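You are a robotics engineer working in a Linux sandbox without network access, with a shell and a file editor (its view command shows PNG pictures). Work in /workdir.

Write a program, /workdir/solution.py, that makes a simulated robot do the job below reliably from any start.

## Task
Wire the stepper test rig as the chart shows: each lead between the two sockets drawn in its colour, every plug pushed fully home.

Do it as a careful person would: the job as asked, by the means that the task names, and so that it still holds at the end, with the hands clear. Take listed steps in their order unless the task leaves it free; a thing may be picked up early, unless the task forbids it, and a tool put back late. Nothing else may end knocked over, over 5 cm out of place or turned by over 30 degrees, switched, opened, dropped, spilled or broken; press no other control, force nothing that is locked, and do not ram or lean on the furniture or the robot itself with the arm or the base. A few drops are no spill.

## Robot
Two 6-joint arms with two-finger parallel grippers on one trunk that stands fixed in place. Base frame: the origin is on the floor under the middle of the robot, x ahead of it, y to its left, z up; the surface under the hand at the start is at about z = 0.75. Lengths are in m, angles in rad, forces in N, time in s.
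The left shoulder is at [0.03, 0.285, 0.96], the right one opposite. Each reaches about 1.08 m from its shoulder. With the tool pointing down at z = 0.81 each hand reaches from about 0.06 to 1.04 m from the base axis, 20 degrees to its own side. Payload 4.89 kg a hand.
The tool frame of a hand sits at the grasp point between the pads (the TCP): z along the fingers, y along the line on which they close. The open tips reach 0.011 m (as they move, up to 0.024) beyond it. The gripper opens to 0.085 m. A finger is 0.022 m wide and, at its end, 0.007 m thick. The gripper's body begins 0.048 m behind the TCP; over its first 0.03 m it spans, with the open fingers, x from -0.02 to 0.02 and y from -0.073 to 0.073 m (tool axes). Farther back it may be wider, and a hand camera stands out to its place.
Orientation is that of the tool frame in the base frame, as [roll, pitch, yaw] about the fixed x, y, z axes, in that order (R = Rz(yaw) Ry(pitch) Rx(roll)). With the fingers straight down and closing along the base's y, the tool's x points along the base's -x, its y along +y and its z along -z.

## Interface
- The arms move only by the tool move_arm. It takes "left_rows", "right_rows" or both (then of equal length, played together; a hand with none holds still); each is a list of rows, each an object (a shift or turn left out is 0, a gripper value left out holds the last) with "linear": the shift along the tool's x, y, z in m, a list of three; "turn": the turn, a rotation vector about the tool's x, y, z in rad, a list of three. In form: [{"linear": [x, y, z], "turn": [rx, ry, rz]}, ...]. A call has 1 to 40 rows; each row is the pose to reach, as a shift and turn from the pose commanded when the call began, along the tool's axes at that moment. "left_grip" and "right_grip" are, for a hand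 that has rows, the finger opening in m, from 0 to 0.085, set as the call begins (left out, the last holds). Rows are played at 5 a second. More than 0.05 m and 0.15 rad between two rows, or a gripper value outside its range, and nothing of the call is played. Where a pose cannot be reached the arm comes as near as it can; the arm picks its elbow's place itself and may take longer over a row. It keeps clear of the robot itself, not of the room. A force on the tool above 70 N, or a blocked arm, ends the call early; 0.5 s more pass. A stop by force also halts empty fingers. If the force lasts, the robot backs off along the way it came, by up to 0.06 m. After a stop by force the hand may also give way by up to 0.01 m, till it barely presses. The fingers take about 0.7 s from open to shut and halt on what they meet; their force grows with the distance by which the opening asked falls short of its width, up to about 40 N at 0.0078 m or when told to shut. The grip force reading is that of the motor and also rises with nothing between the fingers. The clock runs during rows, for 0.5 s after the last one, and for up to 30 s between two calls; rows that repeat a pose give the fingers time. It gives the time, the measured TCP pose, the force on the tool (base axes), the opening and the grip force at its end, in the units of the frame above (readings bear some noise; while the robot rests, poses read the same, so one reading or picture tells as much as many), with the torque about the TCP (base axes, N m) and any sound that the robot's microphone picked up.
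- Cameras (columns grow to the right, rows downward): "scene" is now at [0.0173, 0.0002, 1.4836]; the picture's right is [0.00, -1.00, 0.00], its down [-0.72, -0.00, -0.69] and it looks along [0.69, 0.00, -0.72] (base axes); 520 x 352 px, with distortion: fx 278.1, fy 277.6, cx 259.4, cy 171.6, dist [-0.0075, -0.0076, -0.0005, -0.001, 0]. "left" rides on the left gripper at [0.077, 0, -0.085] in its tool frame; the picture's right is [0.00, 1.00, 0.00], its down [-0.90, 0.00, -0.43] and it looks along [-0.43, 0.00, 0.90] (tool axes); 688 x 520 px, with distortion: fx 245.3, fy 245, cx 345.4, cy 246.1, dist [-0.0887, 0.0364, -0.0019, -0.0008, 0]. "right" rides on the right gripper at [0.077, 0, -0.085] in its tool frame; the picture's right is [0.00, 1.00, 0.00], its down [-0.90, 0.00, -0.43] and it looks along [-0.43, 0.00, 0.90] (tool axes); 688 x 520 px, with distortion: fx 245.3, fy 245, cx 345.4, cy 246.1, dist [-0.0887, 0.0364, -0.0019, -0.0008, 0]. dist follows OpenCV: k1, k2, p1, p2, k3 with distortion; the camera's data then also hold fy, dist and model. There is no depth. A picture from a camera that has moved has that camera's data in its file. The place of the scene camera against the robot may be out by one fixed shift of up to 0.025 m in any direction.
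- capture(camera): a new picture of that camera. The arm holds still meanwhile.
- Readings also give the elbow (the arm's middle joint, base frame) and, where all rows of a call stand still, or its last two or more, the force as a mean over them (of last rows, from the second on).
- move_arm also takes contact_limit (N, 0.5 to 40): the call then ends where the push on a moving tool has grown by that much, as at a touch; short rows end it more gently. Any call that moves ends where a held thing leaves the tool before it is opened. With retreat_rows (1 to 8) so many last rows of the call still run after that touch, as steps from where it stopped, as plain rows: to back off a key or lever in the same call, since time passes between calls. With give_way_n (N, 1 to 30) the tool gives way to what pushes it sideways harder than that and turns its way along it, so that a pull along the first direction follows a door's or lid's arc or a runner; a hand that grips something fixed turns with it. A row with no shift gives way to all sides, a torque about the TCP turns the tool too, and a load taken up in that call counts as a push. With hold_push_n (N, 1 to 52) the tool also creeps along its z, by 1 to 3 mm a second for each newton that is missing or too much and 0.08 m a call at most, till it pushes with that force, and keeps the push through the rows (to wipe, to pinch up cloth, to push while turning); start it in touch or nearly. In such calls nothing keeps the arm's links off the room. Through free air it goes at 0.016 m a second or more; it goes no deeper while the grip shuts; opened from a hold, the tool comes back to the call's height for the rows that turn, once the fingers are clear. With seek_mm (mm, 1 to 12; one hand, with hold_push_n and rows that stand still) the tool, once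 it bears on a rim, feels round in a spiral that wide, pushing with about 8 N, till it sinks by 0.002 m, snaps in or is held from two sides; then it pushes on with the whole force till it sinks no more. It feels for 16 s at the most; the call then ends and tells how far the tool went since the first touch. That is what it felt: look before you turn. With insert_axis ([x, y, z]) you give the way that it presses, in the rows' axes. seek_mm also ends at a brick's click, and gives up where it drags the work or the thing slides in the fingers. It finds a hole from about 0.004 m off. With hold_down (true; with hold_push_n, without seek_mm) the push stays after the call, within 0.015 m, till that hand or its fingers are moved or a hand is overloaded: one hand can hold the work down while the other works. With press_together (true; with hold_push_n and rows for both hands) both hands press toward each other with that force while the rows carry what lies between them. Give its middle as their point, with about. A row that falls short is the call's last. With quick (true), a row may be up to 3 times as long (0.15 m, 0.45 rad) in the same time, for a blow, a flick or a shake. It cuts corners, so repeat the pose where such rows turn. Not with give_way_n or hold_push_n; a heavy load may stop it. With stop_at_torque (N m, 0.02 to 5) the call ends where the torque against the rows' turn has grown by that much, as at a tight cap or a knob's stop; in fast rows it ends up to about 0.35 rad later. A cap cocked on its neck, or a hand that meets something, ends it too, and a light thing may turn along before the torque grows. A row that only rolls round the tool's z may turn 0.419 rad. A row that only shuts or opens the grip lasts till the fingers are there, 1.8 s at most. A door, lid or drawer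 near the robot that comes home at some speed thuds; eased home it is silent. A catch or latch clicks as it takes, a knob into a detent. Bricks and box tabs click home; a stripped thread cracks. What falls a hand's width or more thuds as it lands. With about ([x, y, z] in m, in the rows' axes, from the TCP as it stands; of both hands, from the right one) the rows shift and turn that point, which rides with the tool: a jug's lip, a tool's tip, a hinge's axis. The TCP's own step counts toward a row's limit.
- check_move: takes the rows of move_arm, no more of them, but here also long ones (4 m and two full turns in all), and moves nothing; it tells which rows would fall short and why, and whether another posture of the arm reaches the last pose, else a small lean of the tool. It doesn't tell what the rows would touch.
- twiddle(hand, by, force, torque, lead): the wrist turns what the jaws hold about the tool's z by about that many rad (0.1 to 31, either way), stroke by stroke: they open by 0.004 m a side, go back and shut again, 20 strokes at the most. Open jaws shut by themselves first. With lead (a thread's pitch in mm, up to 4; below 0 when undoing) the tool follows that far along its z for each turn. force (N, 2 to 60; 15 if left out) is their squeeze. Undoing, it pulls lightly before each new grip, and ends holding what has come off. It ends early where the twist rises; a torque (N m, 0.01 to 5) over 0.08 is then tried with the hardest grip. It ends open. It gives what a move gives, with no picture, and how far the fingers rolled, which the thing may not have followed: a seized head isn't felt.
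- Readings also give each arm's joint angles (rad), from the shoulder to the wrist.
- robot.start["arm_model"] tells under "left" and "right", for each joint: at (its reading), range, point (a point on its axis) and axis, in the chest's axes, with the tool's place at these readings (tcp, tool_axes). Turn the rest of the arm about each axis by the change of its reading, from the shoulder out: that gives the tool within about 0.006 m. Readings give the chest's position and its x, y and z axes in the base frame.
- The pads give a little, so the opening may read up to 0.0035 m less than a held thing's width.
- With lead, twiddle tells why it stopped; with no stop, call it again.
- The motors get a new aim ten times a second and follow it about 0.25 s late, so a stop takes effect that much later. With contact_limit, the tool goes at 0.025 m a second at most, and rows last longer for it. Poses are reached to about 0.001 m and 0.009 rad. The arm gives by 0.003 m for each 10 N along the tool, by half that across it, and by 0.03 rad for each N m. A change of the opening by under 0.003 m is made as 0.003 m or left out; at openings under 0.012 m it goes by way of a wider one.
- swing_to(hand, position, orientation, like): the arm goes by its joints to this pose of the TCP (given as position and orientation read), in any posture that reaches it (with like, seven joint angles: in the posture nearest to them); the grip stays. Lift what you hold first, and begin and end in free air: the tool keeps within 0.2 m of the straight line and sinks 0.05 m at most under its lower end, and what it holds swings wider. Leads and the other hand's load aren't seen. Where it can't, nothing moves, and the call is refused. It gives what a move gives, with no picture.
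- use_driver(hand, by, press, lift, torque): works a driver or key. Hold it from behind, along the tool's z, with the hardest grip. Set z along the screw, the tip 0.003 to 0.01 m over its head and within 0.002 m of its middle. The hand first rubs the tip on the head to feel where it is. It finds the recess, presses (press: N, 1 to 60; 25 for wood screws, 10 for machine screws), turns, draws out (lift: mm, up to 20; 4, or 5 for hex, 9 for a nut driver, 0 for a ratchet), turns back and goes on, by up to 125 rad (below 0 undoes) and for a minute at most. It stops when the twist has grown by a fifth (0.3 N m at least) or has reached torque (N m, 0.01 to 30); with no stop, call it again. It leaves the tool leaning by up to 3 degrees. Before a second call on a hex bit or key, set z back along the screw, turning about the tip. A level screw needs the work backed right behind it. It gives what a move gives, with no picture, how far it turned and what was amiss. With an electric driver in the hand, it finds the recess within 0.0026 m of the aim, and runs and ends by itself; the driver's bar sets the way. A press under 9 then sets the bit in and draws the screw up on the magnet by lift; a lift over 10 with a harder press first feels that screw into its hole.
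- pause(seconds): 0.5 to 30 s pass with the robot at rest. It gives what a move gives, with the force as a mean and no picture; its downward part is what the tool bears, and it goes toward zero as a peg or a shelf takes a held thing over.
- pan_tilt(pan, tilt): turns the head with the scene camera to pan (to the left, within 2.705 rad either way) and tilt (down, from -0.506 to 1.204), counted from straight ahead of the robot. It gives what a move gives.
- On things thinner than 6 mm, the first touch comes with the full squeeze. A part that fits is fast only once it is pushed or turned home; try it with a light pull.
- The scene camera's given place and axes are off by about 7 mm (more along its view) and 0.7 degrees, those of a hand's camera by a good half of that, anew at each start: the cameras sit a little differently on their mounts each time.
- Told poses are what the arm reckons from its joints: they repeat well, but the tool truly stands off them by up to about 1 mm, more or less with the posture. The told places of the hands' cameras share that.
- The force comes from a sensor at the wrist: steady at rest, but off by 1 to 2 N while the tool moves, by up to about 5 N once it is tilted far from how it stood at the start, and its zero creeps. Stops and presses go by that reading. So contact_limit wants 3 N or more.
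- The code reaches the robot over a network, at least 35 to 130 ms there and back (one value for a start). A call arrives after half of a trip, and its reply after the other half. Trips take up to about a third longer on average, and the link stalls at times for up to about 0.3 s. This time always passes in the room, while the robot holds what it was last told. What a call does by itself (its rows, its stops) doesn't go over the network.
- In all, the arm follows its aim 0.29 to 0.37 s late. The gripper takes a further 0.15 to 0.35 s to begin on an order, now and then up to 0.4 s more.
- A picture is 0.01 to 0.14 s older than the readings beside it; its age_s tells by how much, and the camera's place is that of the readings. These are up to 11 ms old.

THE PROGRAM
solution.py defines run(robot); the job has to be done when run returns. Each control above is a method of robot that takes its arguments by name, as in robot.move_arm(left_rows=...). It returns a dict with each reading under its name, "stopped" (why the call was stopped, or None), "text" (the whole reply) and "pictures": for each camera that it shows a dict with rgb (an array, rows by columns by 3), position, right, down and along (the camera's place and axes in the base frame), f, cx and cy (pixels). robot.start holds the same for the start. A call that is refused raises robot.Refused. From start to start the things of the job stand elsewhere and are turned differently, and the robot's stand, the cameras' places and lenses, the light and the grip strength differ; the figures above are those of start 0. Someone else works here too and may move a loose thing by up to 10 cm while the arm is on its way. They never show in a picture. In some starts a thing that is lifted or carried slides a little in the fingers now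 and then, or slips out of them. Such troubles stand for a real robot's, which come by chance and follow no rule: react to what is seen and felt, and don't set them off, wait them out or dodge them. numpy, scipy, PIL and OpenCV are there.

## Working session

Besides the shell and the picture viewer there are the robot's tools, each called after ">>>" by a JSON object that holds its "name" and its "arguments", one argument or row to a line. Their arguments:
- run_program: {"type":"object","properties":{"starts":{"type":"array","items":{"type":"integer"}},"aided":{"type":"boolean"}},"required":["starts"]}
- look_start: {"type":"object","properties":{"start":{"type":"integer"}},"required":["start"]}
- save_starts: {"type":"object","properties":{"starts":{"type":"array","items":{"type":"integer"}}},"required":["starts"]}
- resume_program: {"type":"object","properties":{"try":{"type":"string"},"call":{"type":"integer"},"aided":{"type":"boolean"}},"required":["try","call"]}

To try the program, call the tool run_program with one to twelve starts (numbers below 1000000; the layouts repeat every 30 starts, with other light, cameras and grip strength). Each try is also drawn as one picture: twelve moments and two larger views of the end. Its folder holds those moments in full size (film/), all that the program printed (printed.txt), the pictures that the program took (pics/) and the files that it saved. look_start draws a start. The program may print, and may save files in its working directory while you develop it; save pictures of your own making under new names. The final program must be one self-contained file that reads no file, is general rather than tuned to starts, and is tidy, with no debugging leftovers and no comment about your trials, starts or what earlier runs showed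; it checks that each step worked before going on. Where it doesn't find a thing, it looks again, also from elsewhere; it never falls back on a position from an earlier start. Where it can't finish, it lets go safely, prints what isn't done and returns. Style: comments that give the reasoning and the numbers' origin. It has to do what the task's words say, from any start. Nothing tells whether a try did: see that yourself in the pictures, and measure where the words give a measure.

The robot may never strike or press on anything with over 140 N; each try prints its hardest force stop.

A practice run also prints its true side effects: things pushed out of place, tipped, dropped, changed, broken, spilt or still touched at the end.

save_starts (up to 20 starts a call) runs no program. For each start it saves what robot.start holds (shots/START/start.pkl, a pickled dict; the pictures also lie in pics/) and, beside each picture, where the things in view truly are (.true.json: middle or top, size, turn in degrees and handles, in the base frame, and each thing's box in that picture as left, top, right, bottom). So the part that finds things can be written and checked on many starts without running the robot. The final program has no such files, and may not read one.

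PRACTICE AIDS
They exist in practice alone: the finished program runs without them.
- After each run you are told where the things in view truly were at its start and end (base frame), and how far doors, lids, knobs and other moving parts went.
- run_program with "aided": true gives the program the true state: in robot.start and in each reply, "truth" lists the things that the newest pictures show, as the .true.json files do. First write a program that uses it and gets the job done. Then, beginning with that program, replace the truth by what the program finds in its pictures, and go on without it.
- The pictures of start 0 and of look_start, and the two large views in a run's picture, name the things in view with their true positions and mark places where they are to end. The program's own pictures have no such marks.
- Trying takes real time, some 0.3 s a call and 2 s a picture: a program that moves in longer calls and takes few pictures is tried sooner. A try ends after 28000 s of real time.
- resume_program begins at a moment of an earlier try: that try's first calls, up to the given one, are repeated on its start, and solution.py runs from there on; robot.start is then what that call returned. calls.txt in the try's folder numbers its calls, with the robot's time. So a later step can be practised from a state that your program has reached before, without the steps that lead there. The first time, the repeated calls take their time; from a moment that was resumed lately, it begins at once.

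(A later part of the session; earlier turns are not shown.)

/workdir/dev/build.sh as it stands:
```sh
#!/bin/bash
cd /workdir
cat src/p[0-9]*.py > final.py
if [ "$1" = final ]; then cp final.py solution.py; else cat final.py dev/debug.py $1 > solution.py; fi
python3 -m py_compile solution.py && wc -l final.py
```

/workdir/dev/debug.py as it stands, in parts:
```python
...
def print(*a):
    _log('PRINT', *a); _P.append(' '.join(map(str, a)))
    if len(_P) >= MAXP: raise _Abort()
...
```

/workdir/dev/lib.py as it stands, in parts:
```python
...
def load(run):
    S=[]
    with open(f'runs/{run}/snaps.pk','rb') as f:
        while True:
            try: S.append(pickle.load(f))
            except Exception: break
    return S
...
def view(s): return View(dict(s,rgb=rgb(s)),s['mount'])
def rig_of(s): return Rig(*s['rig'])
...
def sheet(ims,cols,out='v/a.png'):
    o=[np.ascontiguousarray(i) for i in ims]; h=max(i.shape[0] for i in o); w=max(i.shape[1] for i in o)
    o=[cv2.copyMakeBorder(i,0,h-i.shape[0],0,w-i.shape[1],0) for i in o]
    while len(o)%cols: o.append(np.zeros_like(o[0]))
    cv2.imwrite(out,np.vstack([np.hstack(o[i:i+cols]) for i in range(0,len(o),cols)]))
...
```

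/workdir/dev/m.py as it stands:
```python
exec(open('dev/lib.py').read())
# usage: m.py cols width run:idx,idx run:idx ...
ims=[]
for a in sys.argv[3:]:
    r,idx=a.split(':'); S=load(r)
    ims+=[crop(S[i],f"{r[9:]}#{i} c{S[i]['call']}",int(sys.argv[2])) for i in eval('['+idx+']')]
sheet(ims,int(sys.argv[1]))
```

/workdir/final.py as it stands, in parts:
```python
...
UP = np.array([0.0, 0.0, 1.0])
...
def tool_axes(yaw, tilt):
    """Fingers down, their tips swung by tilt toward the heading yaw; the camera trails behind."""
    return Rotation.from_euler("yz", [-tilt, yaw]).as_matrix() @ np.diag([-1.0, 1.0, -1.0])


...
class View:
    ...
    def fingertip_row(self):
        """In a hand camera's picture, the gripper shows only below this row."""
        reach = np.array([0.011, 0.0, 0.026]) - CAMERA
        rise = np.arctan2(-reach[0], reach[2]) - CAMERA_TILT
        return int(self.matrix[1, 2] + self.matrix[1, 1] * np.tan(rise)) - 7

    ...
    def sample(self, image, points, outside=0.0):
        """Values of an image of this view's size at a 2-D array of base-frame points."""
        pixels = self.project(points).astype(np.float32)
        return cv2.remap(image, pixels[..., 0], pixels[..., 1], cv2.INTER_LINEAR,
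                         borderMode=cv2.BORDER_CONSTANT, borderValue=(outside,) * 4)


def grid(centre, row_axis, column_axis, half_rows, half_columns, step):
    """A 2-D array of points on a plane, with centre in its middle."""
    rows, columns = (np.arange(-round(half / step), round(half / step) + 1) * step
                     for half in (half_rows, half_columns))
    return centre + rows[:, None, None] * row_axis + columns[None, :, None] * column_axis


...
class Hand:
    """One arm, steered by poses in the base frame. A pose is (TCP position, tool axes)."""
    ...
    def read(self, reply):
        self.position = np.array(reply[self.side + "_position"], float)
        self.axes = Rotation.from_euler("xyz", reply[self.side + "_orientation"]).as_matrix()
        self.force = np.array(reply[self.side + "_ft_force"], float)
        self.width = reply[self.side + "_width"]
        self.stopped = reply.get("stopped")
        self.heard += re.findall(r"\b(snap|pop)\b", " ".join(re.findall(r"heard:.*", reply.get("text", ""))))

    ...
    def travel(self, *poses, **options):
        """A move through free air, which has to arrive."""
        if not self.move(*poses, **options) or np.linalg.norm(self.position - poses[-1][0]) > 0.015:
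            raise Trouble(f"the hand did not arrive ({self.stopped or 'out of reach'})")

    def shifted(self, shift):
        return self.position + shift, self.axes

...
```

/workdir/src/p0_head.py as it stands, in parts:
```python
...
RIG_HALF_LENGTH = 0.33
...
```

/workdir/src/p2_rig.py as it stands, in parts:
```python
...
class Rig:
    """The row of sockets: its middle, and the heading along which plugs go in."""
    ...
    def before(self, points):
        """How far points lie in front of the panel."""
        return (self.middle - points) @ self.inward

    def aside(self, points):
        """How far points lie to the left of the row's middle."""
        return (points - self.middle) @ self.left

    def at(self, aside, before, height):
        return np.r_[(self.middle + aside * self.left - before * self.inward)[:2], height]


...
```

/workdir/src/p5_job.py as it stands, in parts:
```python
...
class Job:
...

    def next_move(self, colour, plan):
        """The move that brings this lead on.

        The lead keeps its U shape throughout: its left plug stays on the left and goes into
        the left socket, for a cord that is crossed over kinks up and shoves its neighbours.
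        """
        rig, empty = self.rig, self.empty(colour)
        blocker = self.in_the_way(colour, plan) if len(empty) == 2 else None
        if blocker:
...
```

```bash
cd /workdir && grep "next_move\|pic \|PRINT" runs/009_start5/log.txt | awk '/pic/{p=$NF;next}{print p, $0}' | sed -E 's/ z762//g; s/Plug//g; s/,Plan//; s/ t[0-9]+ / /; s/next_move//' | cut -c1-120 | head -34; python3 - <<'E'
import json,glob,numpy as np
for s in range(30):
    f=glob.glob(f'shots/{s}/pics/*scene*.true.json') or glob.glob(f'shots/{s}/*scene*.true.json')
    t=json.load(open(f[0]))
    if s==0: print(json.dumps(t)[:1500])
    break
E
```

```text
9 c21  (red) -> (black,([u130 d88],2deg,0.65),[u130 d255],None)
11 c32  (red) -> (black,([u172 d85],3deg,0.63),[u172 d255],None)
13 c43  (red) -> (green,([u213 d84],1deg,0.88),[u213 d255],None)
15 c54  (red) -> (green,([u253 d82],-1deg,0.82),[u253 d254],None)
17 c65  (red) -> (red,([u4 d100],-0deg,0.84),1,[u-38 d103])
19 c83  (red) -> (red,([u-31 d91],-52deg,0.80),2,None)
21 c97  (white) -> (orange,([u-205 d116],-2deg,0.74),[u-205 d255],None)
23 c108  (white) -> (orange,([u-162 d119],-4deg,0.74),[u-162 d255],None)
25 c119  (white) -> (blue,([u-245 d118],-0deg,0.90),[u-245 d255],None)
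27 c130  (white) -> (blue,([u-286 d125],1deg,0.87),[u-286 d255],None)
29 c141  (white) -> (white,([u-121 d108],-1deg,0.79),13,[u-79 d105])
31 c155  (white) -> (white,([u-87 d94],58deg,0.78),9,None)
33 c173  (yellow) -> (yellow,([u46 d96],-1deg,0.81),11,[u88 d93])
35 c187  (yellow) -> (yellow,([u79 d81],69deg,0.82),8,None)
37 c200  (black) -> (black,([u117 d249],-28deg,0.76),5,[u173 d253])
39 c214  (black) -> (black,([u172 d239],83deg,0.83),0,None)
41 c233  (orange) -> (orange,([u-149 d238],-6deg,0.76),[u2 d255],None)
43 c244  (orange) -> (orange,([u-218 d235],-15deg,0.87),[u-67 d255],None)
44 c246 PRINT orange lead: there is no room for the fingers
45 c250  (orange) -> (orange,([u-217 d235],-16deg,0.88),[u-66 d255],None)
46 c252 PRINT orange lead: there is no room for the fingers
47 c256  (orange) -> (orange,([u-218 d235],-15deg,0.87),[u-66 d255],None)
48 c258 PRINT orange lead: there is no room for the fingers
49 c262  (orange) -> (orange,([u-218 d234],-15deg,0.88),[u-66 d255],None)
50 c264 PRINT orange lead: there is no room for the fingers
{"time_s": 0.0, "things": [{"name": "test lead", "centre": [0.567, 0.053, 0.759], "corners": [[0.491, 0.069, 0.758], [0.489, 0.038, 0.758], [0.658, 0.031, 0.762], [0.658, 0.073, 0.762]], "top_z": 0.762, "box": [236, 189, 252, 235]}, {"name": "banana plug", "centre": [0.69, 0.072, 0.762], "size": [0.012, 0.012, 0.047], "yaw": -91.0, "tilt": 90, "foot_top_z": [0.756, 0.768], "box": [238, 178, 241, 189]}, {"name": "banana plug", "centre": [0.689, 0.03, 0.762], "size": [0.012, 0.012, 0.047], "yaw": -91.0, "tilt": 90, "foot_top_z": [0.756, 0.768], "box": [250, 178, 253, 189]}, {"name": "test lead", "centre": [0.565, -0.115, 0.759], "corners": [[0.493, -0.098, 0.758], [0.491, -0.132, 0.758], [0.655, -0.137, 0.762], [0.656, -0.095, 0.762]],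 "top_z": 0.762, "box": [288, 189, 305, 234]}, {"name": "banana plug", "centre": [0.687, -0.096, 0.762], "size": [0.012, 0.012, 0.047], "yaw": -91.0, "tilt": 90, "foot_top_z": [0.756, 0.768], "box": [286, 178, 289, 189]}, {"name": "banana plug", "centre": [0.686, -0.138, 0.762], "size": [0.012, 0.012, 0.047], "yaw": -91.0, "tilt": 90, "foot_top_z": [0.756, 0.768], "box": [298, 178, 302, 189]}, {"name": "test lead", "centre": [0.562, -0.283, 0.759], "corners": [[0.488, -0.269, 0.758], [0.488, -0.3, 0.758], [0.652, -0.305, 0.762], [0.653, -0.263, 0.762]], "top_z": 0.762, "box": [337, 189, 361, 234]}, {"name": "banana plug", "centre": [0.684, -0.264, 0.762], "size": [0.012, 0.012, 0.047], "yaw": -91.0, "tilt": 90, "foot_top_z": [0.756, 0.768], "box":
```

```bash
cd /workdir && python3 dev/m.py 3 600 009_start5:21,23,25,27,29,31,37,41,43 009_start6:41,43,45,47,49,51,53,55,57; python3 - <<'E'
import json,glob,numpy as np
for s in range(30):
    f=glob.glob(f'shots/{s}/pics/*scene*.true.json') or glob.glob(f'shots/{s}/*scene*.true.json')
    t=json.load(open(f[0]))['things']
    if s==0: print([(x['name'],x.get('centre')) for x in t if 'plug' not in x['name'] and 'lead' not in x['name']])
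    P=np.array([x['centre'] for x in t if x['name']=='banana plug'])
    o=[(x['name'][:6],x['centre'][:2],x.get('yaw')) for x in t if x['name'] in('stepper test rig','test rig','mat','bench mat')]
    print(s,'plug x %.3f y %.3f..%.3f'%(P[:,0].mean(),P[:,1].min(),P[:,1].max()),o)
E
```

```text
[]
0 plug x 0.687 y -0.390..0.156 []
1 plug x 0.550 y -0.393..0.153 []
2 plug x 0.650 y -0.543..0.003 []
3 plug x 0.650 y -0.493..0.053 []
4 plug x 0.600 y -0.443..0.103 []
5 plug x 0.550 y -0.493..0.053 []
6 plug x 0.583 y -0.438..0.108 []
7 plug x 0.550 y -0.443..0.103 []
8 plug x 0.600 y -0.493..0.053 []
9 plug x 0.550 y -0.493..0.053 []
10 plug x 0.641 y -0.542..0.004 []
11 plug x 0.649 y -0.393..0.153 []
12 plug x 0.550 y -0.493..0.053 []
13 plug x 0.500 y -0.543..0.003 []
14 plug x 0.550 y -0.493..0.053 []
15 plug x 0.600 y -0.393..0.153 []
16 plug x 0.634 y -0.390..0.156 []
17 plug x 0.541 y -0.338..0.207 []
18 plug x 0.590 y -0.438..0.108 []
19 plug x 0.499 y -0.393..0.153 []
20 plug x 0.483 y -0.440..0.105 []
21 plug x 0.550 y -0.443..0.103 []
22 plug x 0.500 y -0.543..0.003 []
23 plug x 0.600 y -0.393..0.153 []
24 plug x 0.699 y -0.393..0.153 []
25 plug x 0.500 y -0.443..0.103 []
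26 plug x 0.600 y -0.343..0.203 []
27 plug x 0.550 y -0.393..0.153 []
28 plug x 0.650 y -0.493..0.053 []
29 plug x 0.550 y -0.443..0.103 []
```

View /workdir/v/a.png

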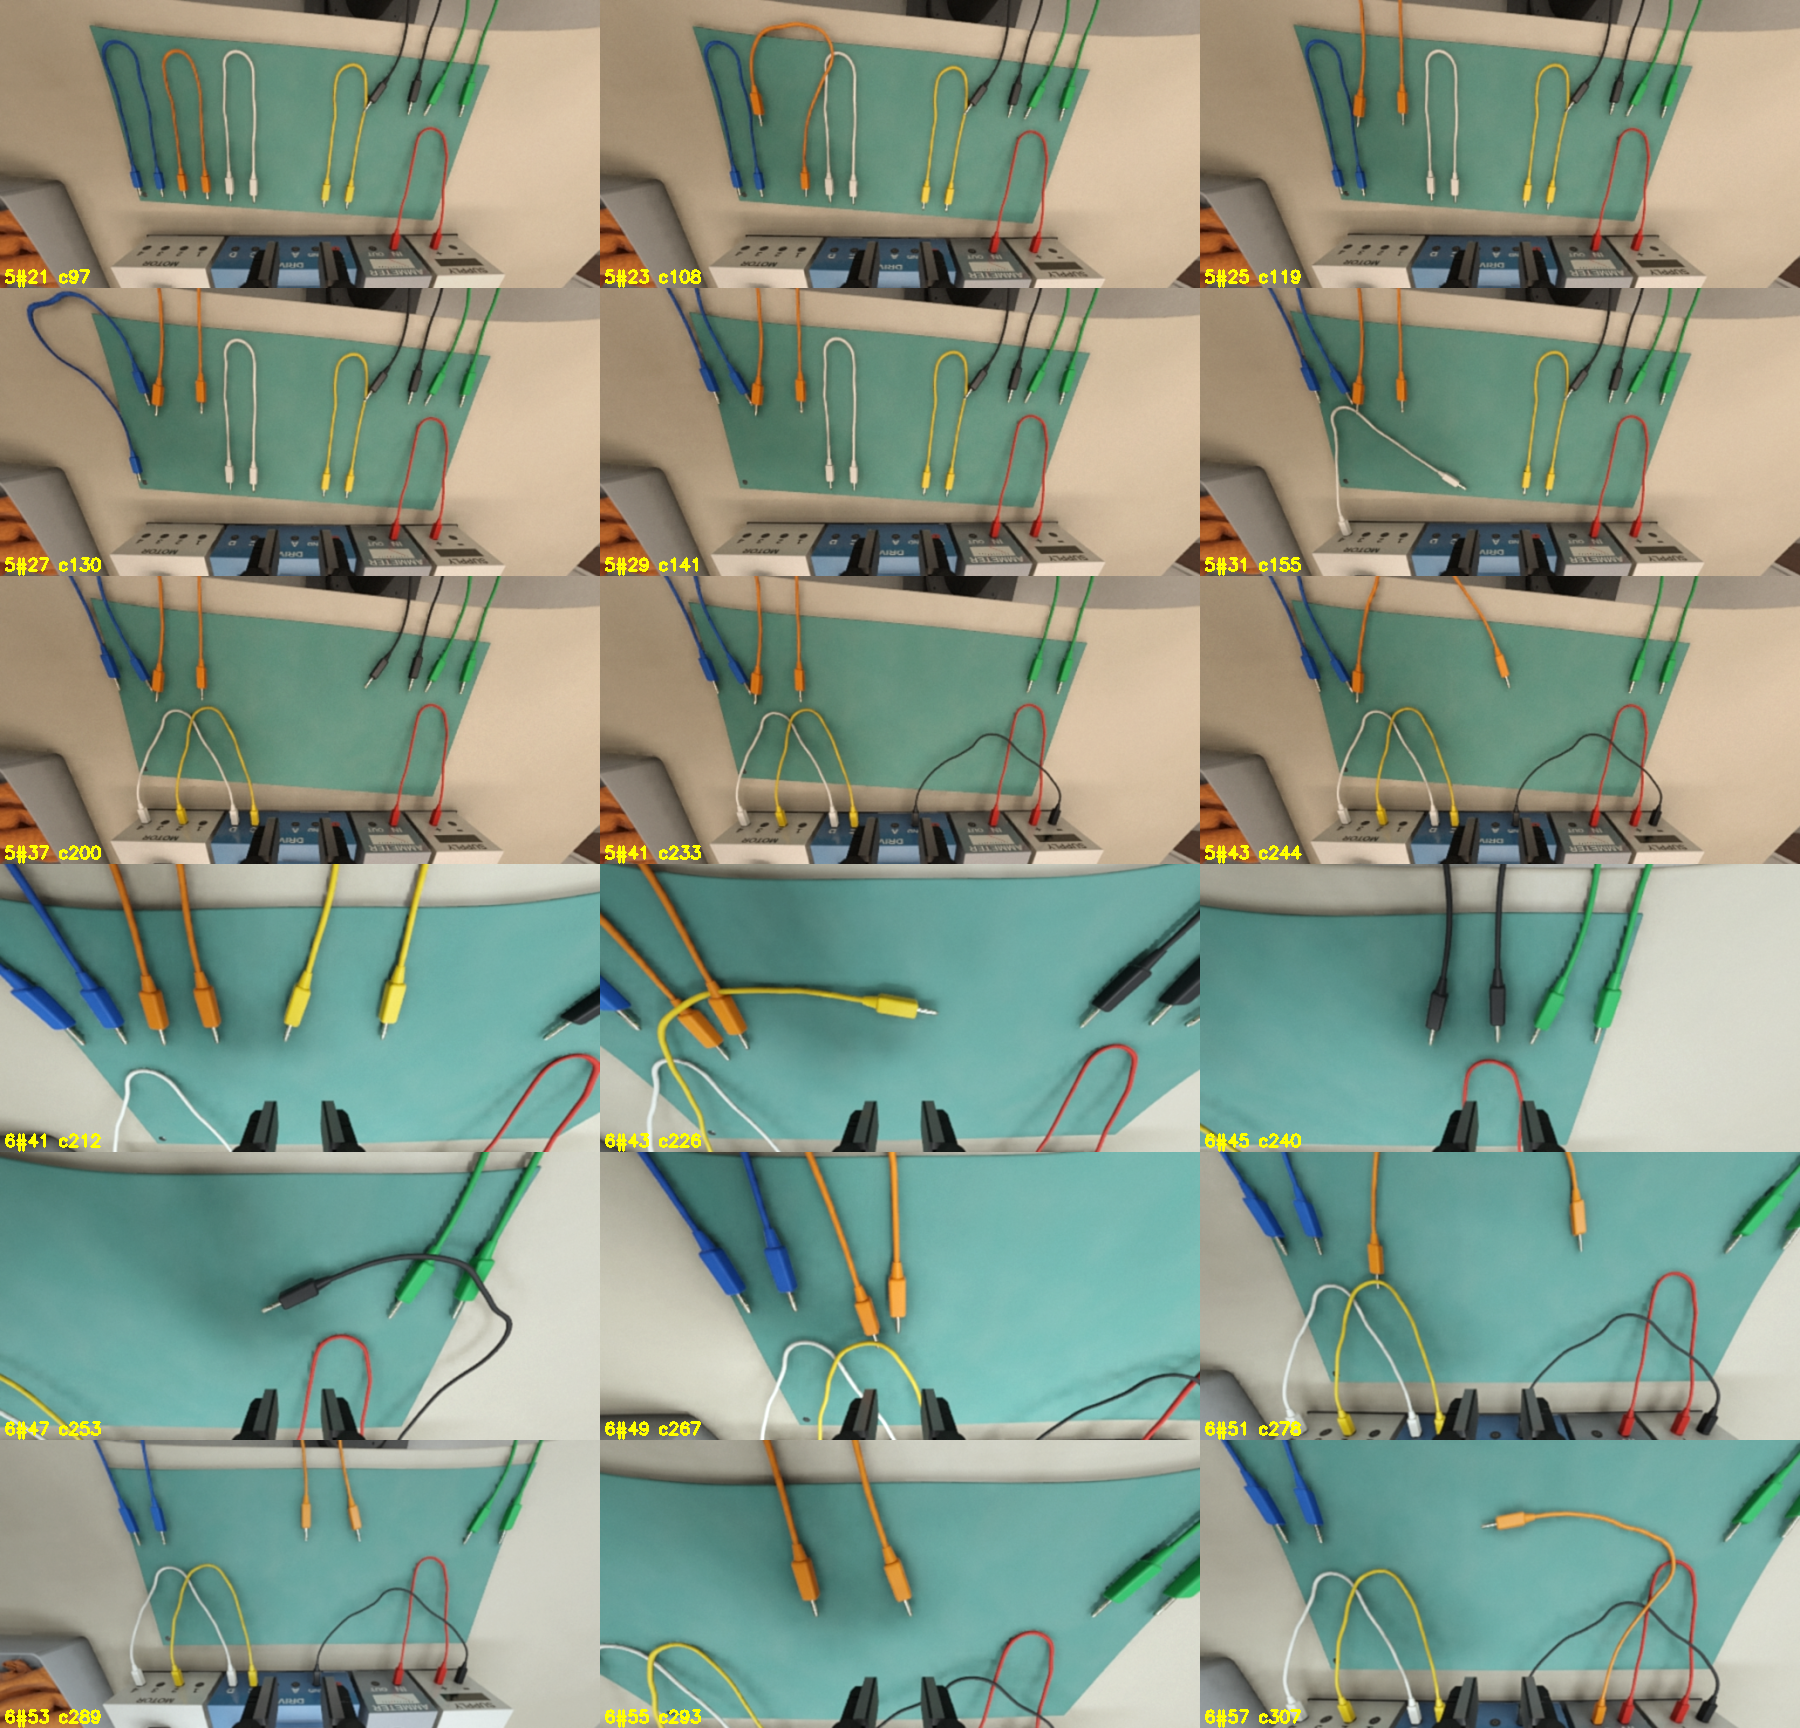

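```bash
cd /workdir && cat > dev/x_reach.py <<'E'

def run(robot):
    import builtins
    h = Hand(robot, 'right'); out = open('reach.txt', 'w')
    h.travel((np.array([0.5, -0.35, 0.95]), tool_axes(0, 0)))
    first = True
    for tilt, yaw in ((15, 0), (5, 0), (0, 0), (-10, 0), (-20, 0), (15, 40), (15, -40), (15, 85), (15, -85)):
        line = []
        for y in (-0.58, -0.5, -0.42, -0.34, -0.26, -0.18, -0.1, 0.0):
            xs = np.arange(0.46, 0.2, -0.01); A = tool_axes(np.radians(yaw), np.radians(tilt))
            rows = [{"linear": ((np.array([x, y, 0.783]) - h.position) @ h.axes).tolist(), "turn": Rotation.from_matrix(h.axes.T @ A).as_rotvec().tolist()} for x in xs]
            r = robot.check_move(right_rows=rows)
            out.write(f'{tilt} {yaw} {y} {r["text"]!r} {[k for k in r]}\n')
    builtins.print('done')
E
dev/build.sh dev/x_reach.py
```

```text
930 final.py
```

>>> {"name": "run_program", "arguments": {
  "starts": [13],
  "aided": true
}}

```text
start 13: the program ran to its end; ended at 8 s after 73 calls; force stops 0; side effects: none; picture: runs/010_start13/film.png
truly, at the start (base frame, m): test lead middle [0.377, -0.102, 0.759]; banana plug middle [0.5, -0.081, 0.762], turned -90.0 degrees; banana plug middle [0.5, -0.123, 0.762], turned -90.0 degrees; test lead middle [0.378, -0.27, 0.759]; banana plug middle [0.5, -0.249, 0.762], turned -90.0 degrees; banana plug middle [0.5, -0.291, 0.762], turned -90.0 degrees; test lead middle [0.378, -0.438, 0.759]; banana plug middle [0.5, -0.417, 0.762], turned -90.0 degrees; banana plug middle [0.5, -0.459, 0.762], turned -90.0 degrees; test lead middle [0.377, -0.522, 0.759]; banana plug middle [0.5, -0.501, 0.762], turned -90.0 degrees; banana plug middle [0.5, -0.543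, 0.762], turned -90.0 degrees; test lead middle [0.377, -0.018, 0.759]; banana plug middle [0.499, 0.003, 0.762], turned -90.0 degrees; banana plug middle [0.5, -0.039, 0.762], turned -90.0 degrees; test lead middle [0.378, -0.186, 0.759]
truly, at the end (base frame, m): test lead middle [0.377, -0.102, 0.759]; banana plug middle [0.5, -0.081, 0.762], turned -90.0 degrees; banana plug middle [0.5, -0.123, 0.762], turned -90.0 degrees; test lead middle [0.378, -0.27, 0.759]; banana plug middle [0.5, -0.249, 0.762], turned -90.0 degrees; banana plug middle [0.5, -0.291, 0.762], turned -90.0 degrees; test lead middle [0.378, -0.438, 0.759]; banana plug middle [0.5, -0.417, 0.762], turned -90.0 degrees; banana plug middle [0.5, -0.459, 0.762], turned -90.0 degrees; test lead middle [0.377, -0.522, 0.759]; banana plug middle [0.5, -0.501, 0.762], turned -90.0 degrees; banana plug middle [0.5, -0.543, 0.762], turned -90.0 degrees; test lead middle [0.377, -0.018, 0.759]; banana plug middle [0.499, 0.003, 0.762], turned -90.0 degrees; banana plug middle [0.5, -0.039, 0.762], turned -90.0 degrees; test lead middle [0.378, -0.186, 0.759]
done
```

```bash
cd /workdir && head -3 runs/010_start13/reach.txt | cut -c1-1200; echo; python3 - <<'E'
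import re
for l in open('/workdir/runs/010_start13/reach.txt'):
    m=re.search(r'rows? (\d+)',l)
    print(l.split("'")[0].split('"')[0], m and round(0.47-0.01*int(m.group(1)),2), end=' | ')
E
```

```text
15 0 -0.58 "right hand would fall short: row 13, 14, 15, 16, 17, 18, 19, 20, 21, 22, 23, 24, 25, 26 (row 13: the arm would meet the robot's body; short by 0.005 m and 0.0 rad; no clear posture reaches the last pose from here; it does with the tool turned by [0.0, 0.262, 0.0] rad about the base axes)" ['stopped', 'text', 'right hand would fall short', 'truth', 'pictures']
15 0 -0.5 "right hand would fall short: row 9, 10, 11, 12, 13, 14, 15, 16, 17, 18, 19, 20, 21, 22, 23, 24, 25, 26 (row 9: the arm would meet the robot's body; short by 0.008 m and 0.0 rad; no clear posture reaches the last pose from here; it does with the tool turned by [0.0, 0.524, 0.0] rad about the base axes)" ['stopped', 'text', 'right hand would fall short', 'truth', 'pictures']
15 0 -0.42 "right hand would fall short: row 8, 9, 10, 11, 12, 13, 14, 15, 16, 17, 18, 19, 20, 21, 22, 23, 24, 25, 26 (row 8: the arm would meet the robot's body; short by 0.011 m and 0.0 rad; no clear posture reaches the last pose from here; it does with the tool turned by [-0.349, 0.367, -0.087] rad about the base axes)" ['stopped', 'text', 'right hand would fall short', 'truth', 'pictures']

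15 0 -0.58  0.34 | 15 0 -0.5  0.38 | 15 0 -0.42  0.39 | 15 0 -0.34  0.38 | 15 0 -0.26  0.34 | 15 0 -0.18  0.25 | 15 0 -0.1  None | 15 0 0.0  None | 5 0 -0.58  0.29 | 5 0 -0.5  0.33 | 5 0 -0.42  0.34 | 5 0 -0.34  0.33 | 5 0 -0.26  0.29 | 5 0 -0.18  None | 5 0 -0.1  None | 5 0 0.0  None | 0 0 -0.58  0.27 | 0 0 -0.5  0.31 | 0 0 -0.42  0.32 | 0 0 -0.34  0.31 | 0 0 -0.26  0.27 | 0 0 -0.18  None | 0 0 -0.1  None | 0 0 0.0  None | -10 0 -0.58  0.23 | -10 0 -0.5  0.27 | -10 0 -0.42  0.28 | -10 0 -0.34  0.26 | -10 0 -0.26  0.22 | -10 0 -0.18  None | -10 0 -0.1  None | -10 0 0.0  None | -20 0 -0.58  None | -20 0 -0.5  0.22 | -20 0 -0.42  0.23 | -20 0 -0.34  0.21 | -20 0 -0.26  None | -20 0 -0.18  None | -20 0 -0.1  None | -20 0 0.0  None | 15 40 -0.58  0.28 | 15 40 -0.5  0.34 | 15 40 -0.42  0.37 | 15 40 -0.34  0.37 | 15 40 -0.26  0.35 | 15 40 -0.18  0.29 | 15 40 -0.1  None | 15 40 0.0  None | 15 -40 -0.58  0.35 | 15 -40 -0.5  0.38 | 15 -40 -0.42  0.38 | 15 -40 -0.34  0.35 | 15 -40 -0.26  0.29 | 15 -40 -0.18  None | 15 -40 -0.1  None | 15 -40 0.0  None | 15 85 -0.58  None | 15 85 -0.5  0.28 | 15 85 -0.42  0.32 | 15 85 -0.34  0.33 | 15 85 -0.26  0.31 | 15 85 -0.18  0.26 | 15 85 -0.1  0.21 | 15 85 0.0  0.21 | 15 -85 -0.58  0.32 | 15 -85 -0.5  0.33 | 15 -85 -0.42  0.32 | 15 -85 -0.34  0.29 | 15 -85 -0.26  0.21 | 15 -85 -0.18  0.21 | 15 -85 -0.1  0.21 | 15 -85 0.0  0.21 | 
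```

```bash
cd /workdir && cat > dev/x_reach.py <<'E'

def run(robot):
    import builtins
    h = Hand(robot, 'right'); out = open('reach.txt', 'w')
    Hand(robot, "left").travel((np.array([0.40, 0.62, 1.12]), tool_axes(0, 0)))
    h.travel((np.array([0.6, -0.15, 0.95]), tool_axes(0, 0)))
    def probe(tilt, yaw, y, z, xs):
        A = tool_axes(np.radians(yaw), np.radians(tilt))
        rows = [{"linear": ((np.array([x, y, z]) - h.position) @ h.axes).tolist(), "turn": Rotation.from_matrix(h.axes.T @ A).as_rotvec().tolist()} for x in xs]
        r = robot.check_move(right_rows=rows); m = re.search(r'short: row (\d+)', r['text'])
        if m:
            x = xs[int(m.group(1)) - 1]; w = np.array([x, y, z]) - 0.242 * A[:, 2] - [0.06, -0.42, 0.96]
            out.write(f'{tilt} {yaw} {y} {z} x={x:.3f} wrist {np.linalg.norm(w[:2]):.3f} {re.search(r"[(]row.*?;", r["text"]).group(0)}\n')
        else: out.write(f'{tilt} {yaw} {y} {z} all\n')
    for tilt, yaw, y, z in ((15, 0, 0.2, 0.82), (15, 0, 0.2, 0.86), (15, 0, 0.2, 0.95), (25, 0, 0.2, 0.82), (15, 0, 0.1, 0.82), (0, 0, 0.2, 0.82), (15, 0, 0.25, 0.82), (15, -80, 0.15, 0.79), (15, 80, 0.15, 0.79), (25, 0, 0.25, 0.86)):
        probe(tilt, yaw, y, z, np.arange(0.68, 0.875, 0.005))
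    for tilt, yaw, y, z in ((15, 0, -0.42, 0.783), (15, 0, -0.42, 0.85), (15, 0, -0.42, 0.98), (0, 0, -0.42, 0.783), (0, 0, -0.42, 0.85), (0, 0, -0.42, 0.98), (-15, 0, -0.42, 0.783), (-15, 0, -0.42, 0.98), (0, 90, -0.42, 0.783), (0, -90, -0.42, 0.783),
                            (0, 120, -0.42, 0.783), (0, -120, -0.42, 0.783), (0, 120, 0.1, 0.783), (0, -120, 0.1, 0.783), (0, 120, -0.55, 0.783), (0, -120, -0.55, 0.783), (-10, 0, -0.1, 0.783), (15, 0, -0.1, 0.783), (15, 0, 0.0, 0.783), (15, 0, 0.1, 0.783)):
        probe(tilt, yaw, y, z, np.arange(0.42, 0.225, -0.005))
    builtins.print('done')
E
dev/build.sh dev/x_reach.py; grep -h " rig \|^rig" runs/007_start24/*.txt | head -3 | cut -c1-200
```

```text
930 final.py
```

>>> {"name": "run_program", "arguments": {
  "starts": [24],
  "aided": true
}}

```text
start 24: the program ran to its end; ended at 7 s after 32 calls; force stops 0; side effects: none; picture: runs/011_start24/film.png
truly, at the start (base frame, m): test lead middle [0.577, 0.048, 0.759]; banana plug middle [0.699, 0.069, 0.762], turned -90.0 degrees; banana plug middle [0.699, 0.027, 0.762], turned -90.0 degrees; test lead middle [0.577, -0.12, 0.759]; banana plug middle [0.7, -0.099, 0.762], turned -90.0 degrees; banana plug middle [0.7, -0.141, 0.762], turned -90.0 degrees; test lead middle [0.577, -0.288, 0.759]; banana plug middle [0.7, -0.267, 0.762], turned -90.0 degrees; banana plug middle [0.7, -0.309, 0.762], turned -90.0 degrees; test lead middle [0.577, -0.372, 0.759]; banana plug middle [0.699, -0.351, 0.762], turned -90.0 degrees; banana plug middle [0.7, -0.393, 0.762], turned -90.0 degrees; test lead middle [0.577, 0.132, 0.759]; banana plug middle [0.699, 0.153, 0.762], turned -90.0 degrees; banana plug middle [0.699, 0.111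, 0.762], turned -90.0 degrees; test lead middle [0.577, -0.036, 0.759]
truly, at the end (base frame, m): test lead middle [0.577, 0.048, 0.759]; banana plug middle [0.699, 0.069, 0.762], turned -90.0 degrees; banana plug middle [0.699, 0.027, 0.762], turned -90.0 degrees; test lead middle [0.577, -0.12, 0.759]; banana plug middle [0.7, -0.099, 0.762], turned -90.0 degrees; banana plug middle [0.7, -0.141, 0.762], turned -90.0 degrees; test lead middle [0.577, -0.288, 0.759]; banana plug middle [0.7, -0.267, 0.762], turned -90.0 degrees; banana plug middle [0.7, -0.309, 0.762], turned -90.0 degrees; test lead middle [0.577, -0.372, 0.759]; banana plug middle [0.699, -0.351, 0.762], turned -90.0 degrees; banana plug middle [0.7, -0.393, 0.762], turned -90.0 degrees; test lead middle [0.577, 0.132, 0.759]; banana plug middle [0.699, 0.153, 0.762], turned -90.0 degrees; banana plug middle [0.699, 0.111, 0.762], turned -90.0 degrees; test lead middle [0.577, -0.036, 0.759]
done
```

```bash
cd /workdir && cat runs/011_start24/reach.txt; python3 -c "
exec(open('dev/lib.py').read())
for r in ['007_start24','007_start13','007_start20','007_start17','007_start2','007_start8']:
    try:
        S=load(r); print(r,len(S),S[-1].get('rig'),S[-1].get('mat'))
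    except Exception as e: print(r,e)
"; ls runs/007_start24; head -c 600 runs/007_start24/printed.txt
```

```text
15 0 0.2 0.82 x=0.810 wrist 0.926 (row 27: joint 3 at its end (1 is at the shoulder);
15 0 0.2 0.86 x=0.805 wrist 0.922 (row 26: joint 3 at its end (1 is at the shoulder);
15 0 0.2 0.95 x=0.785 wrist 0.907 (row 22: joint 3 at its end (1 is at the shoulder);
25 0 0.2 0.82 x=0.850 wrist 0.926 (row 35: joint 3 at its end (1 is at the shoulder);
15 0 0.1 0.82 all
0 0 0.2 0.82 x=0.750 wrist 0.928 (row 15: joint 3 at its end (1 is at the shoulder);
15 0 0.25 0.82 x=0.765 wrist 0.928 (row 18: joint 3 at its end (1 is at the shoulder);
15 -80 0.15 0.79 x=0.750 wrist 0.927 (row 15: joint 3 at its end (1 is at the shoulder);
15 80 0.15 0.79 x=0.850 wrist 0.930 (row 35: joint 3 at its end (1 is at the shoulder);
25 0 0.25 0.86 x=0.795 wrist 0.922 (row 24: joint 3 at its end (1 is at the shoulder);
15 0 -0.42 0.783 x=0.395 wrist 0.272 (row 6: the arm would meet the robot's body;
15 0 -0.42 0.85 x=0.365 wrist 0.242 (row 12: the arm would meet the robot's body;
15 0 -0.42 0.98 x=0.280 wrist 0.157 (row 29: the arm would meet the robot's body;
0 0 -0.42 0.783 x=0.325 wrist 0.265 (row 20: the arm would meet the robot's body;
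0 0 -0.42 0.85 x=0.280 wrist 0.220 (row 29: the arm would meet the robot's body;
0 0 -0.42 0.98 x=0.240 wrist 0.180 (row 37: the arm would meet the robot's body;
-15 0 -0.42 0.783 x=0.260 wrist 0.263 (row 33: the arm would meet the robot's body;
-15 0 -0.42 0.98 all
0 90 -0.42 0.783 x=0.325 wrist 0.265 (row 20: the arm would meet the robot's body;
0 -90 -0.42 0.783 x=0.325 wrist 0.265 (row 20: the arm would meet the robot's body;
0 120 -0.42 0.783 x=0.325 wrist 0.265 (row 20: the arm would meet the robot's body;
0 -120 -0.42 0.783 x=0.325 wrist 0.265 (row 20: the arm would meet the robot's body;
0 120 0.1 0.783 all
0 -120 0.1 0.783 x=0.240 wrist 0.550 (row 37: joint 6 at its end (1 is at the shoulder);
0 120 -0.55 0.783 x=0.305 wrist 0.277 (row 24: joint 6 at its end (1 is at the shoulder);
0 -120 -0.55 0.783 x=0.290 wrist 0.264 (row 27: the arm would meet the robot's body;
-10 0 -0.1 0.783 all
15 0 -0.1 0.783 all
15 0 0.0 0.783 all
15 0 0.1 0.783 all
007_start24 [Errno 2] No such file or directory: 'runs/007_start24/snaps.pk'
007_start13 [Errno 2] No such file or directory: 'runs/007_start13/snaps.pk'
007_start20 [Errno 2] No such file or directory: 'runs/007_start20/snaps.pk'
007_start17 [Errno 2] No such file or directory: 'runs/007_start17/snaps.pk'
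007_start2 [Errno 2] No such file or directory: 'runs/007_start2/snaps.pk'
007_start8 [Errno 2] No such file or directory: 'runs/007_start8/snaps.pk'
calls.txt
film
film.png
pics
printed.txt
snaps.pkl
solution.py
[ 0.5876605  -0.11541444]
chart 5.0 [ 0.0001 -0.0003 -0.0007] [ 0.8486 -0.1157  1.1499]
over 7.2 [-0.0001  0.0002 -0.0002] [ 0.6376 -0.1152  0.9898]
c1 9.4 [-0.0007 -0.0004 -0.0004] [ 0.7706 -0.2973  0.9295]
c2 12.2 [ 0.0002 -0.0007 -0.    ] [ 0.7715 -0.2346  0.9299]
c3 14.3 [-0.0003  0.     -0.0003] [ 0.7202 -0.1154  0.9127]
c4 16.5 [ 0.     -0.0002 -0.    ] [0.7713 0.0229 0.9299]
c5 18.5 [ 0.0001 -0.0007  0.0001] [ 0.7602 -0.1161  0.9117]
mat 20.6 [0.     0.0002 0.0001] [0.6577 0.0848 0.8701]
mat 22.6 [ 0.     -0.0003 -0.0001] [ 0.6577 -0.1157  0.8699]
mat 24.6 [-0.0005 -0.0004 -0.0001] [ 0.
```

```bash
cd /workdir && cat >> src/p2_rig.py <<'E'
class Panel:
    """The look of the rig's front in one view, by which the rig is found again once it has been
    shifted. This still works when plugs fill the sockets."""

    def __init__(self, view, rig):
        self.pattern = self.face(self.prepared(view), view, rig)

    @staticmethod
    def prepared(view):
        image = np.log(cv2.GaussianBlur(view.rgb, (0, 0), 1.0) + 20)
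        # The nearly closed fingers cover the middle sixth of the picture's width.
        middle, sixth = int(view.matrix[0, 2]), image.shape[1] // 6
        image[view.fingertip_row():, middle - sixth // 2:middle + sixth // 2] = np.nan
        return image

    @staticmethod
    def face(image, view, rig, sparse=1):
        points = grid(rig.middle, UP, rig.left, 0.06, RIG_HALF_LENGTH + 0.02, 0.002)
        return view.sample(image, points[::sparse, ::sparse], np.nan)

    def locate(self, view, rig):
        """The rig's pose in this view, given where it was last, or None."""
        image = self.prepared(view)

        def moved(change):
            return Rig(rig.at(change[0], change[1], rig.middle[2]), rig.yaw + change[2] / RIG_HALF_LENGTH)

        def unlikeness(change, sparse=1):
            # Mean absolute difference, which the few new plugs and cords hardly sway.
            difference = self.face(image, view, moved(change), sparse) - self.pattern[::sparse, ::sparse]
            difference = difference[np.isfinite(difference)]
            if difference.size < 0.5 * self.pattern.size / sparse ** 2:
                return np.inf
            return np.mean(np.minimum(abs(difference - np.median(difference)), 0.5))

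        def refined(change):
            return minimize(unlikeness, change, method="Nelder-Mead", options={
                "initial_simplex": change + 0.004 * np.eye(4, 3) - 0.001, "xatol": 0.0001, "fatol": 0.001})

        result = refined(np.zeros(3))
        if result.fun > 0.12:
            steps = np.arange(-0.12, 0.121, 0.015)
            result = refined(np.array(min(product(steps, repeat=3), key=lambda change: unlikeness(change, 4))))
        return moved(result.x) if result.fun < 0.2 else None


E
cat > dev/t11.py <<'E'
exec(open('dev/lib.py').read())
import time
for r in sys.argv[1:]:
    S=load(r); ov=[(i,s) for i,s in enumerate(S) if i>=8 and abs(s['p'][2]-1.026)<0.005]
    rig=rig_of(ov[0][1]); P=Panel(view(ov[0][1]),rig); o=[]; t=time.time()
    res=[]; _m=minimize
    def minimize(*a,**k):
        x=_m(*a,**k); res.append(x.fun); return x
    for i,s in ov[1::3]:
        res.clear(); n=P.locate(view(s),rig)
        o.append('%d:'%i+('%.1f,%.1f,%.2f'%(rig.aside(n.middle)*1000,rig.before(n.middle)*1000,np.degrees(n.yaw-rig.yaw)) if n else 'None')+'('+','.join('%.2f'%x for x in res)+')')
    minimize=_m
    print(r,'%.1fs'%(time.time()-t),*o)
E
python3 dev/t11.py 009_start0 009_start6 009_start5 008_start0 008_start1 008_start3 008_start4
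```

```text
009_start0 0.8s 9:0.2,-0.1,0.04(0.02) 15:-0.1,-0.3,0.05(0.02) 21:0.0,0.0,0.00(0.05) 27:-0.0,-0.4,0.05(0.05) 33:-0.1,-0.1,0.02(0.07) 39:-0.1,0.2,0.02(0.09) 45:0.2,-0.3,0.01(0.09) 51:0.4,-0.2,0.02(0.11) 57:0.0,-0.2,0.01(0.12) 63:0.1,-0.1,0.03(0.12)
009_start6 3.5s 10:0.1,0.1,0.03(0.02) 16:0.1,-0.1,0.03(0.02) 22:0.1,-0.2,0.04(0.03) 28:0.2,-0.2,-0.04(0.04) 34:0.4,-0.4,-0.03(0.05) 40:0.4,0.0,0.00(0.07) 46:0.0,-0.2,-0.00(0.09) 53:0.1,-0.5,-0.05(0.10) 62:0.1,0.1,-0.05(0.11) 68:0.4,-0.3,-0.04(0.12) 74:0.3,0.0,-0.05(0.12) 80:0.4,-0.1,-0.09(0.13,0.13)
009_start5 0.7s 9:0.0,-0.0,0.01(0.01) 15:-0.1,-0.3,0.06(0.02) 21:-0.4,0.1,0.05(0.04) 27:0.4,-0.1,-0.07(0.04) 33:0.6,0.1,0.00(0.07) 39:0.0,0.3,0.06(0.08) 45:0.7,-0.1,-0.09(0.09) 51:0.5,-0.1,-0.05(0.10)Traceback (most recent call last):
  File "/workdir/dev/t11.py", line 5, in <module>
    rig=rig_of(ov[0][1]); P=Panel(view(ov[0][1]),rig); o=[]; t=time.time()
               ~~^^^
IndexError: list index out of range
```

```bash
cd /workdir && cat > dev/t12.py <<'E'
exec(open('dev/lib.py').read())
ims=[]
for r in ['009_start0','009_start6']:
    S=load(r); rig=rig_of(S[8])
    for i in (8,7,len(S)-1):
        v=view(S[i]); f=Panel.face(Panel.prepared(v),v,rig)
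        ims.append(cv2.resize(np.clip(np.nan_to_num(np.exp(f)-20),0,255).astype(np.uint8)[::-1,::-1,::-1],None,fx=2.4,fy=2.4))
sheet(ims,2)
for r in ['008_start0','008_start1','008_start3','008_start4']:
    S=load(r); print(r,len(S),[(i,round(s['p'][2],3)) for i,s in enumerate(S)][7:12])
E
python3 dev/t12.py
```

```text
008_start0 159 [(7, np.float64(1.017)), (8, np.float64(1.006)), (9, np.float64(1.006)), (10, np.float64(0.857)), (11, np.float64(1.006))]
008_start1 170 [(7, np.float64(1.014)), (8, np.float64(1.007)), (9, np.float64(1.006)), (10, np.float64(0.857)), (11, np.float64(1.007))]
008_start3 178 [(7, np.float64(1.016)), (8, np.float64(1.006)), (9, np.float64(1.006)), (10, np.float64(0.857)), (11, np.float64(1.006))]
008_start4 194 [(7, np.float64(1.016)), (8, np.float64(1.006)), (9, np.float64(1.006)), (10, np.float64(0.857)), (11, np.float64(1.006))]
```

View /workdir/v/a.png

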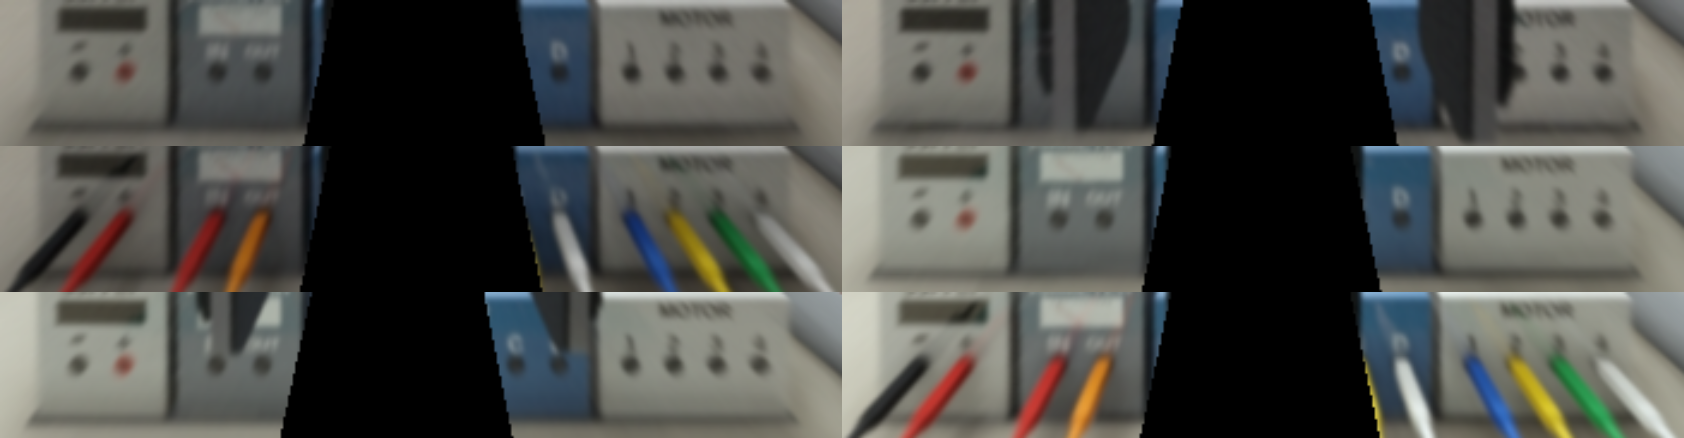

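```bash
cd /workdir && python3 - <<'E'
import re
p='src/p2_rig.py'; s=open(p).read()
s=s.replace("points = grid(rig.middle, UP, rig.left, 0.06, RIG_HALF_LENGTH + 0.02, 0.002)","# Only the band above the sockets is used, which plugs and cords do not hide.\n        points = grid(rig.middle + 0.04 * UP, UP, rig.left, 0.036, RIG_HALF_LENGTH + 0.02, 0.002)")
s=s.replace("            # Mean absolute difference, which the few new plugs and cords hardly sway.\n","")
s=s.replace("if result.fun > 0.12:","if result.fun > 0.08:").replace("result.fun < 0.2 else","result.fun < 0.9 else")
open(p,'w').write(s)
p='dev/t11.py'; s=open(p).read()
s=s.replace("abs(s['p'][2]-1.026)<0.005","abs(s['p'][2]-S[8]['p'][2])<0.005").replace("ov[1::3]","ov[1::max(3,len(ov)//9)]")
open(p,'w').write(s)
E
python3 dev/t11.py 009_start0 009_start6 008_start0 008_start1 008_start3 008_start4
```

```text
009_start0 0.6s 9:0.3,-0.0,-0.00(0.01) 15:0.0,-0.3,0.03(0.01) 21:0.2,0.1,-0.01(0.02) 27:0.1,-0.3,0.02(0.02) 33:0.1,-0.1,-0.01(0.03) 39:0.1,0.2,-0.02(0.04) 45:0.4,-0.2,-0.03(0.04) 51:0.4,-0.1,-0.01(0.04) 57:0.0,-0.1,-0.00(0.04) 63:0.2,-0.1,0.00(0.04)
009_start6 0.8s 10:0.1,0.2,0.04(0.01) 16:0.1,-0.1,0.01(0.01) 22:0.2,-0.2,0.02(0.01) 28:0.2,-0.3,-0.02(0.02) 34:0.4,-0.4,-0.02(0.02) 40:0.5,0.0,0.01(0.02) 46:-0.0,-0.3,0.02(0.03) 53:0.0,-0.6,-0.02(0.03) 62:0.1,0.0,-0.01(0.04) 68:0.2,-0.3,0.00(0.04) 74:0.1,-0.0,0.01(0.04) 80:0.3,-0.3,-0.01(0.04)
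008_start0 0.7s 9:0.0,-0.0,-0.01(0.01) 23:0.0,0.1,-0.01(0.02) 37:-0.0,-0.3,-0.01(0.03) 51:0.0,-0.9,-0.15(0.03) 67:0.1,-0.8,-0.16(0.03) 81:0.6,-1.1,-0.21(0.04) 95:-0.2,-1.2,-0.11(0.04) 109:0.1,-1.0,-0.13(0.04) 136:0.3,-1.1,-0.13(0.03) 150:0.1,-1.1,-0.14(0.03)
008_start1 0.6s 9:-0.1,0.3,-0.02(0.01) 27:-0.1,0.0,-0.06(0.02) 45:0.7,-0.2,0.01(0.03) 63:0.1,-0.4,0.05(0.03) 81:-0.0,-0.3,-0.03(0.03) 99:-0.2,-0.2,0.09(0.05) 117:0.3,-0.3,0.04(0.05) 135:-0.4,-0.8,0.09(0.05) 153:-0.9,-0.1,0.09(0.05)
008_start3 0.7s 9:-0.2,0.3,-0.01(0.01) 27:0.1,0.4,-0.05(0.02) 45:0.6,0.2,0.02(0.02) 63:-0.7,0.3,0.06(0.02) 81:0.1,0.0,0.02(0.02) 99:0.2,0.4,-0.00(0.02) 117:-1.5,0.2,0.10(0.02) 135:-0.9,0.0,0.04(0.02) 153:-0.1,-0.3,-0.00(0.02) 171:-0.8,-0.1,0.09(0.02)
008_start4 4.1s 9:0.2,0.1,0.00(0.01) 27:0.4,-0.1,-0.05(0.02) 45:0.2,-0.9,0.13(0.02) 63:0.3,-1.7,0.21(0.02) 81:-0.2,-2.2,0.08(0.02) 99:0.0,-2.4,0.05(0.02) 117:-0.0,-2.6,0.10(0.03) 135:-0.1,-2.9,0.11(0.03) 153:-60.6,13.6,14.06(0.21,0.17) 187:-80.1,43.3,13.66(0.23,0.12)
```

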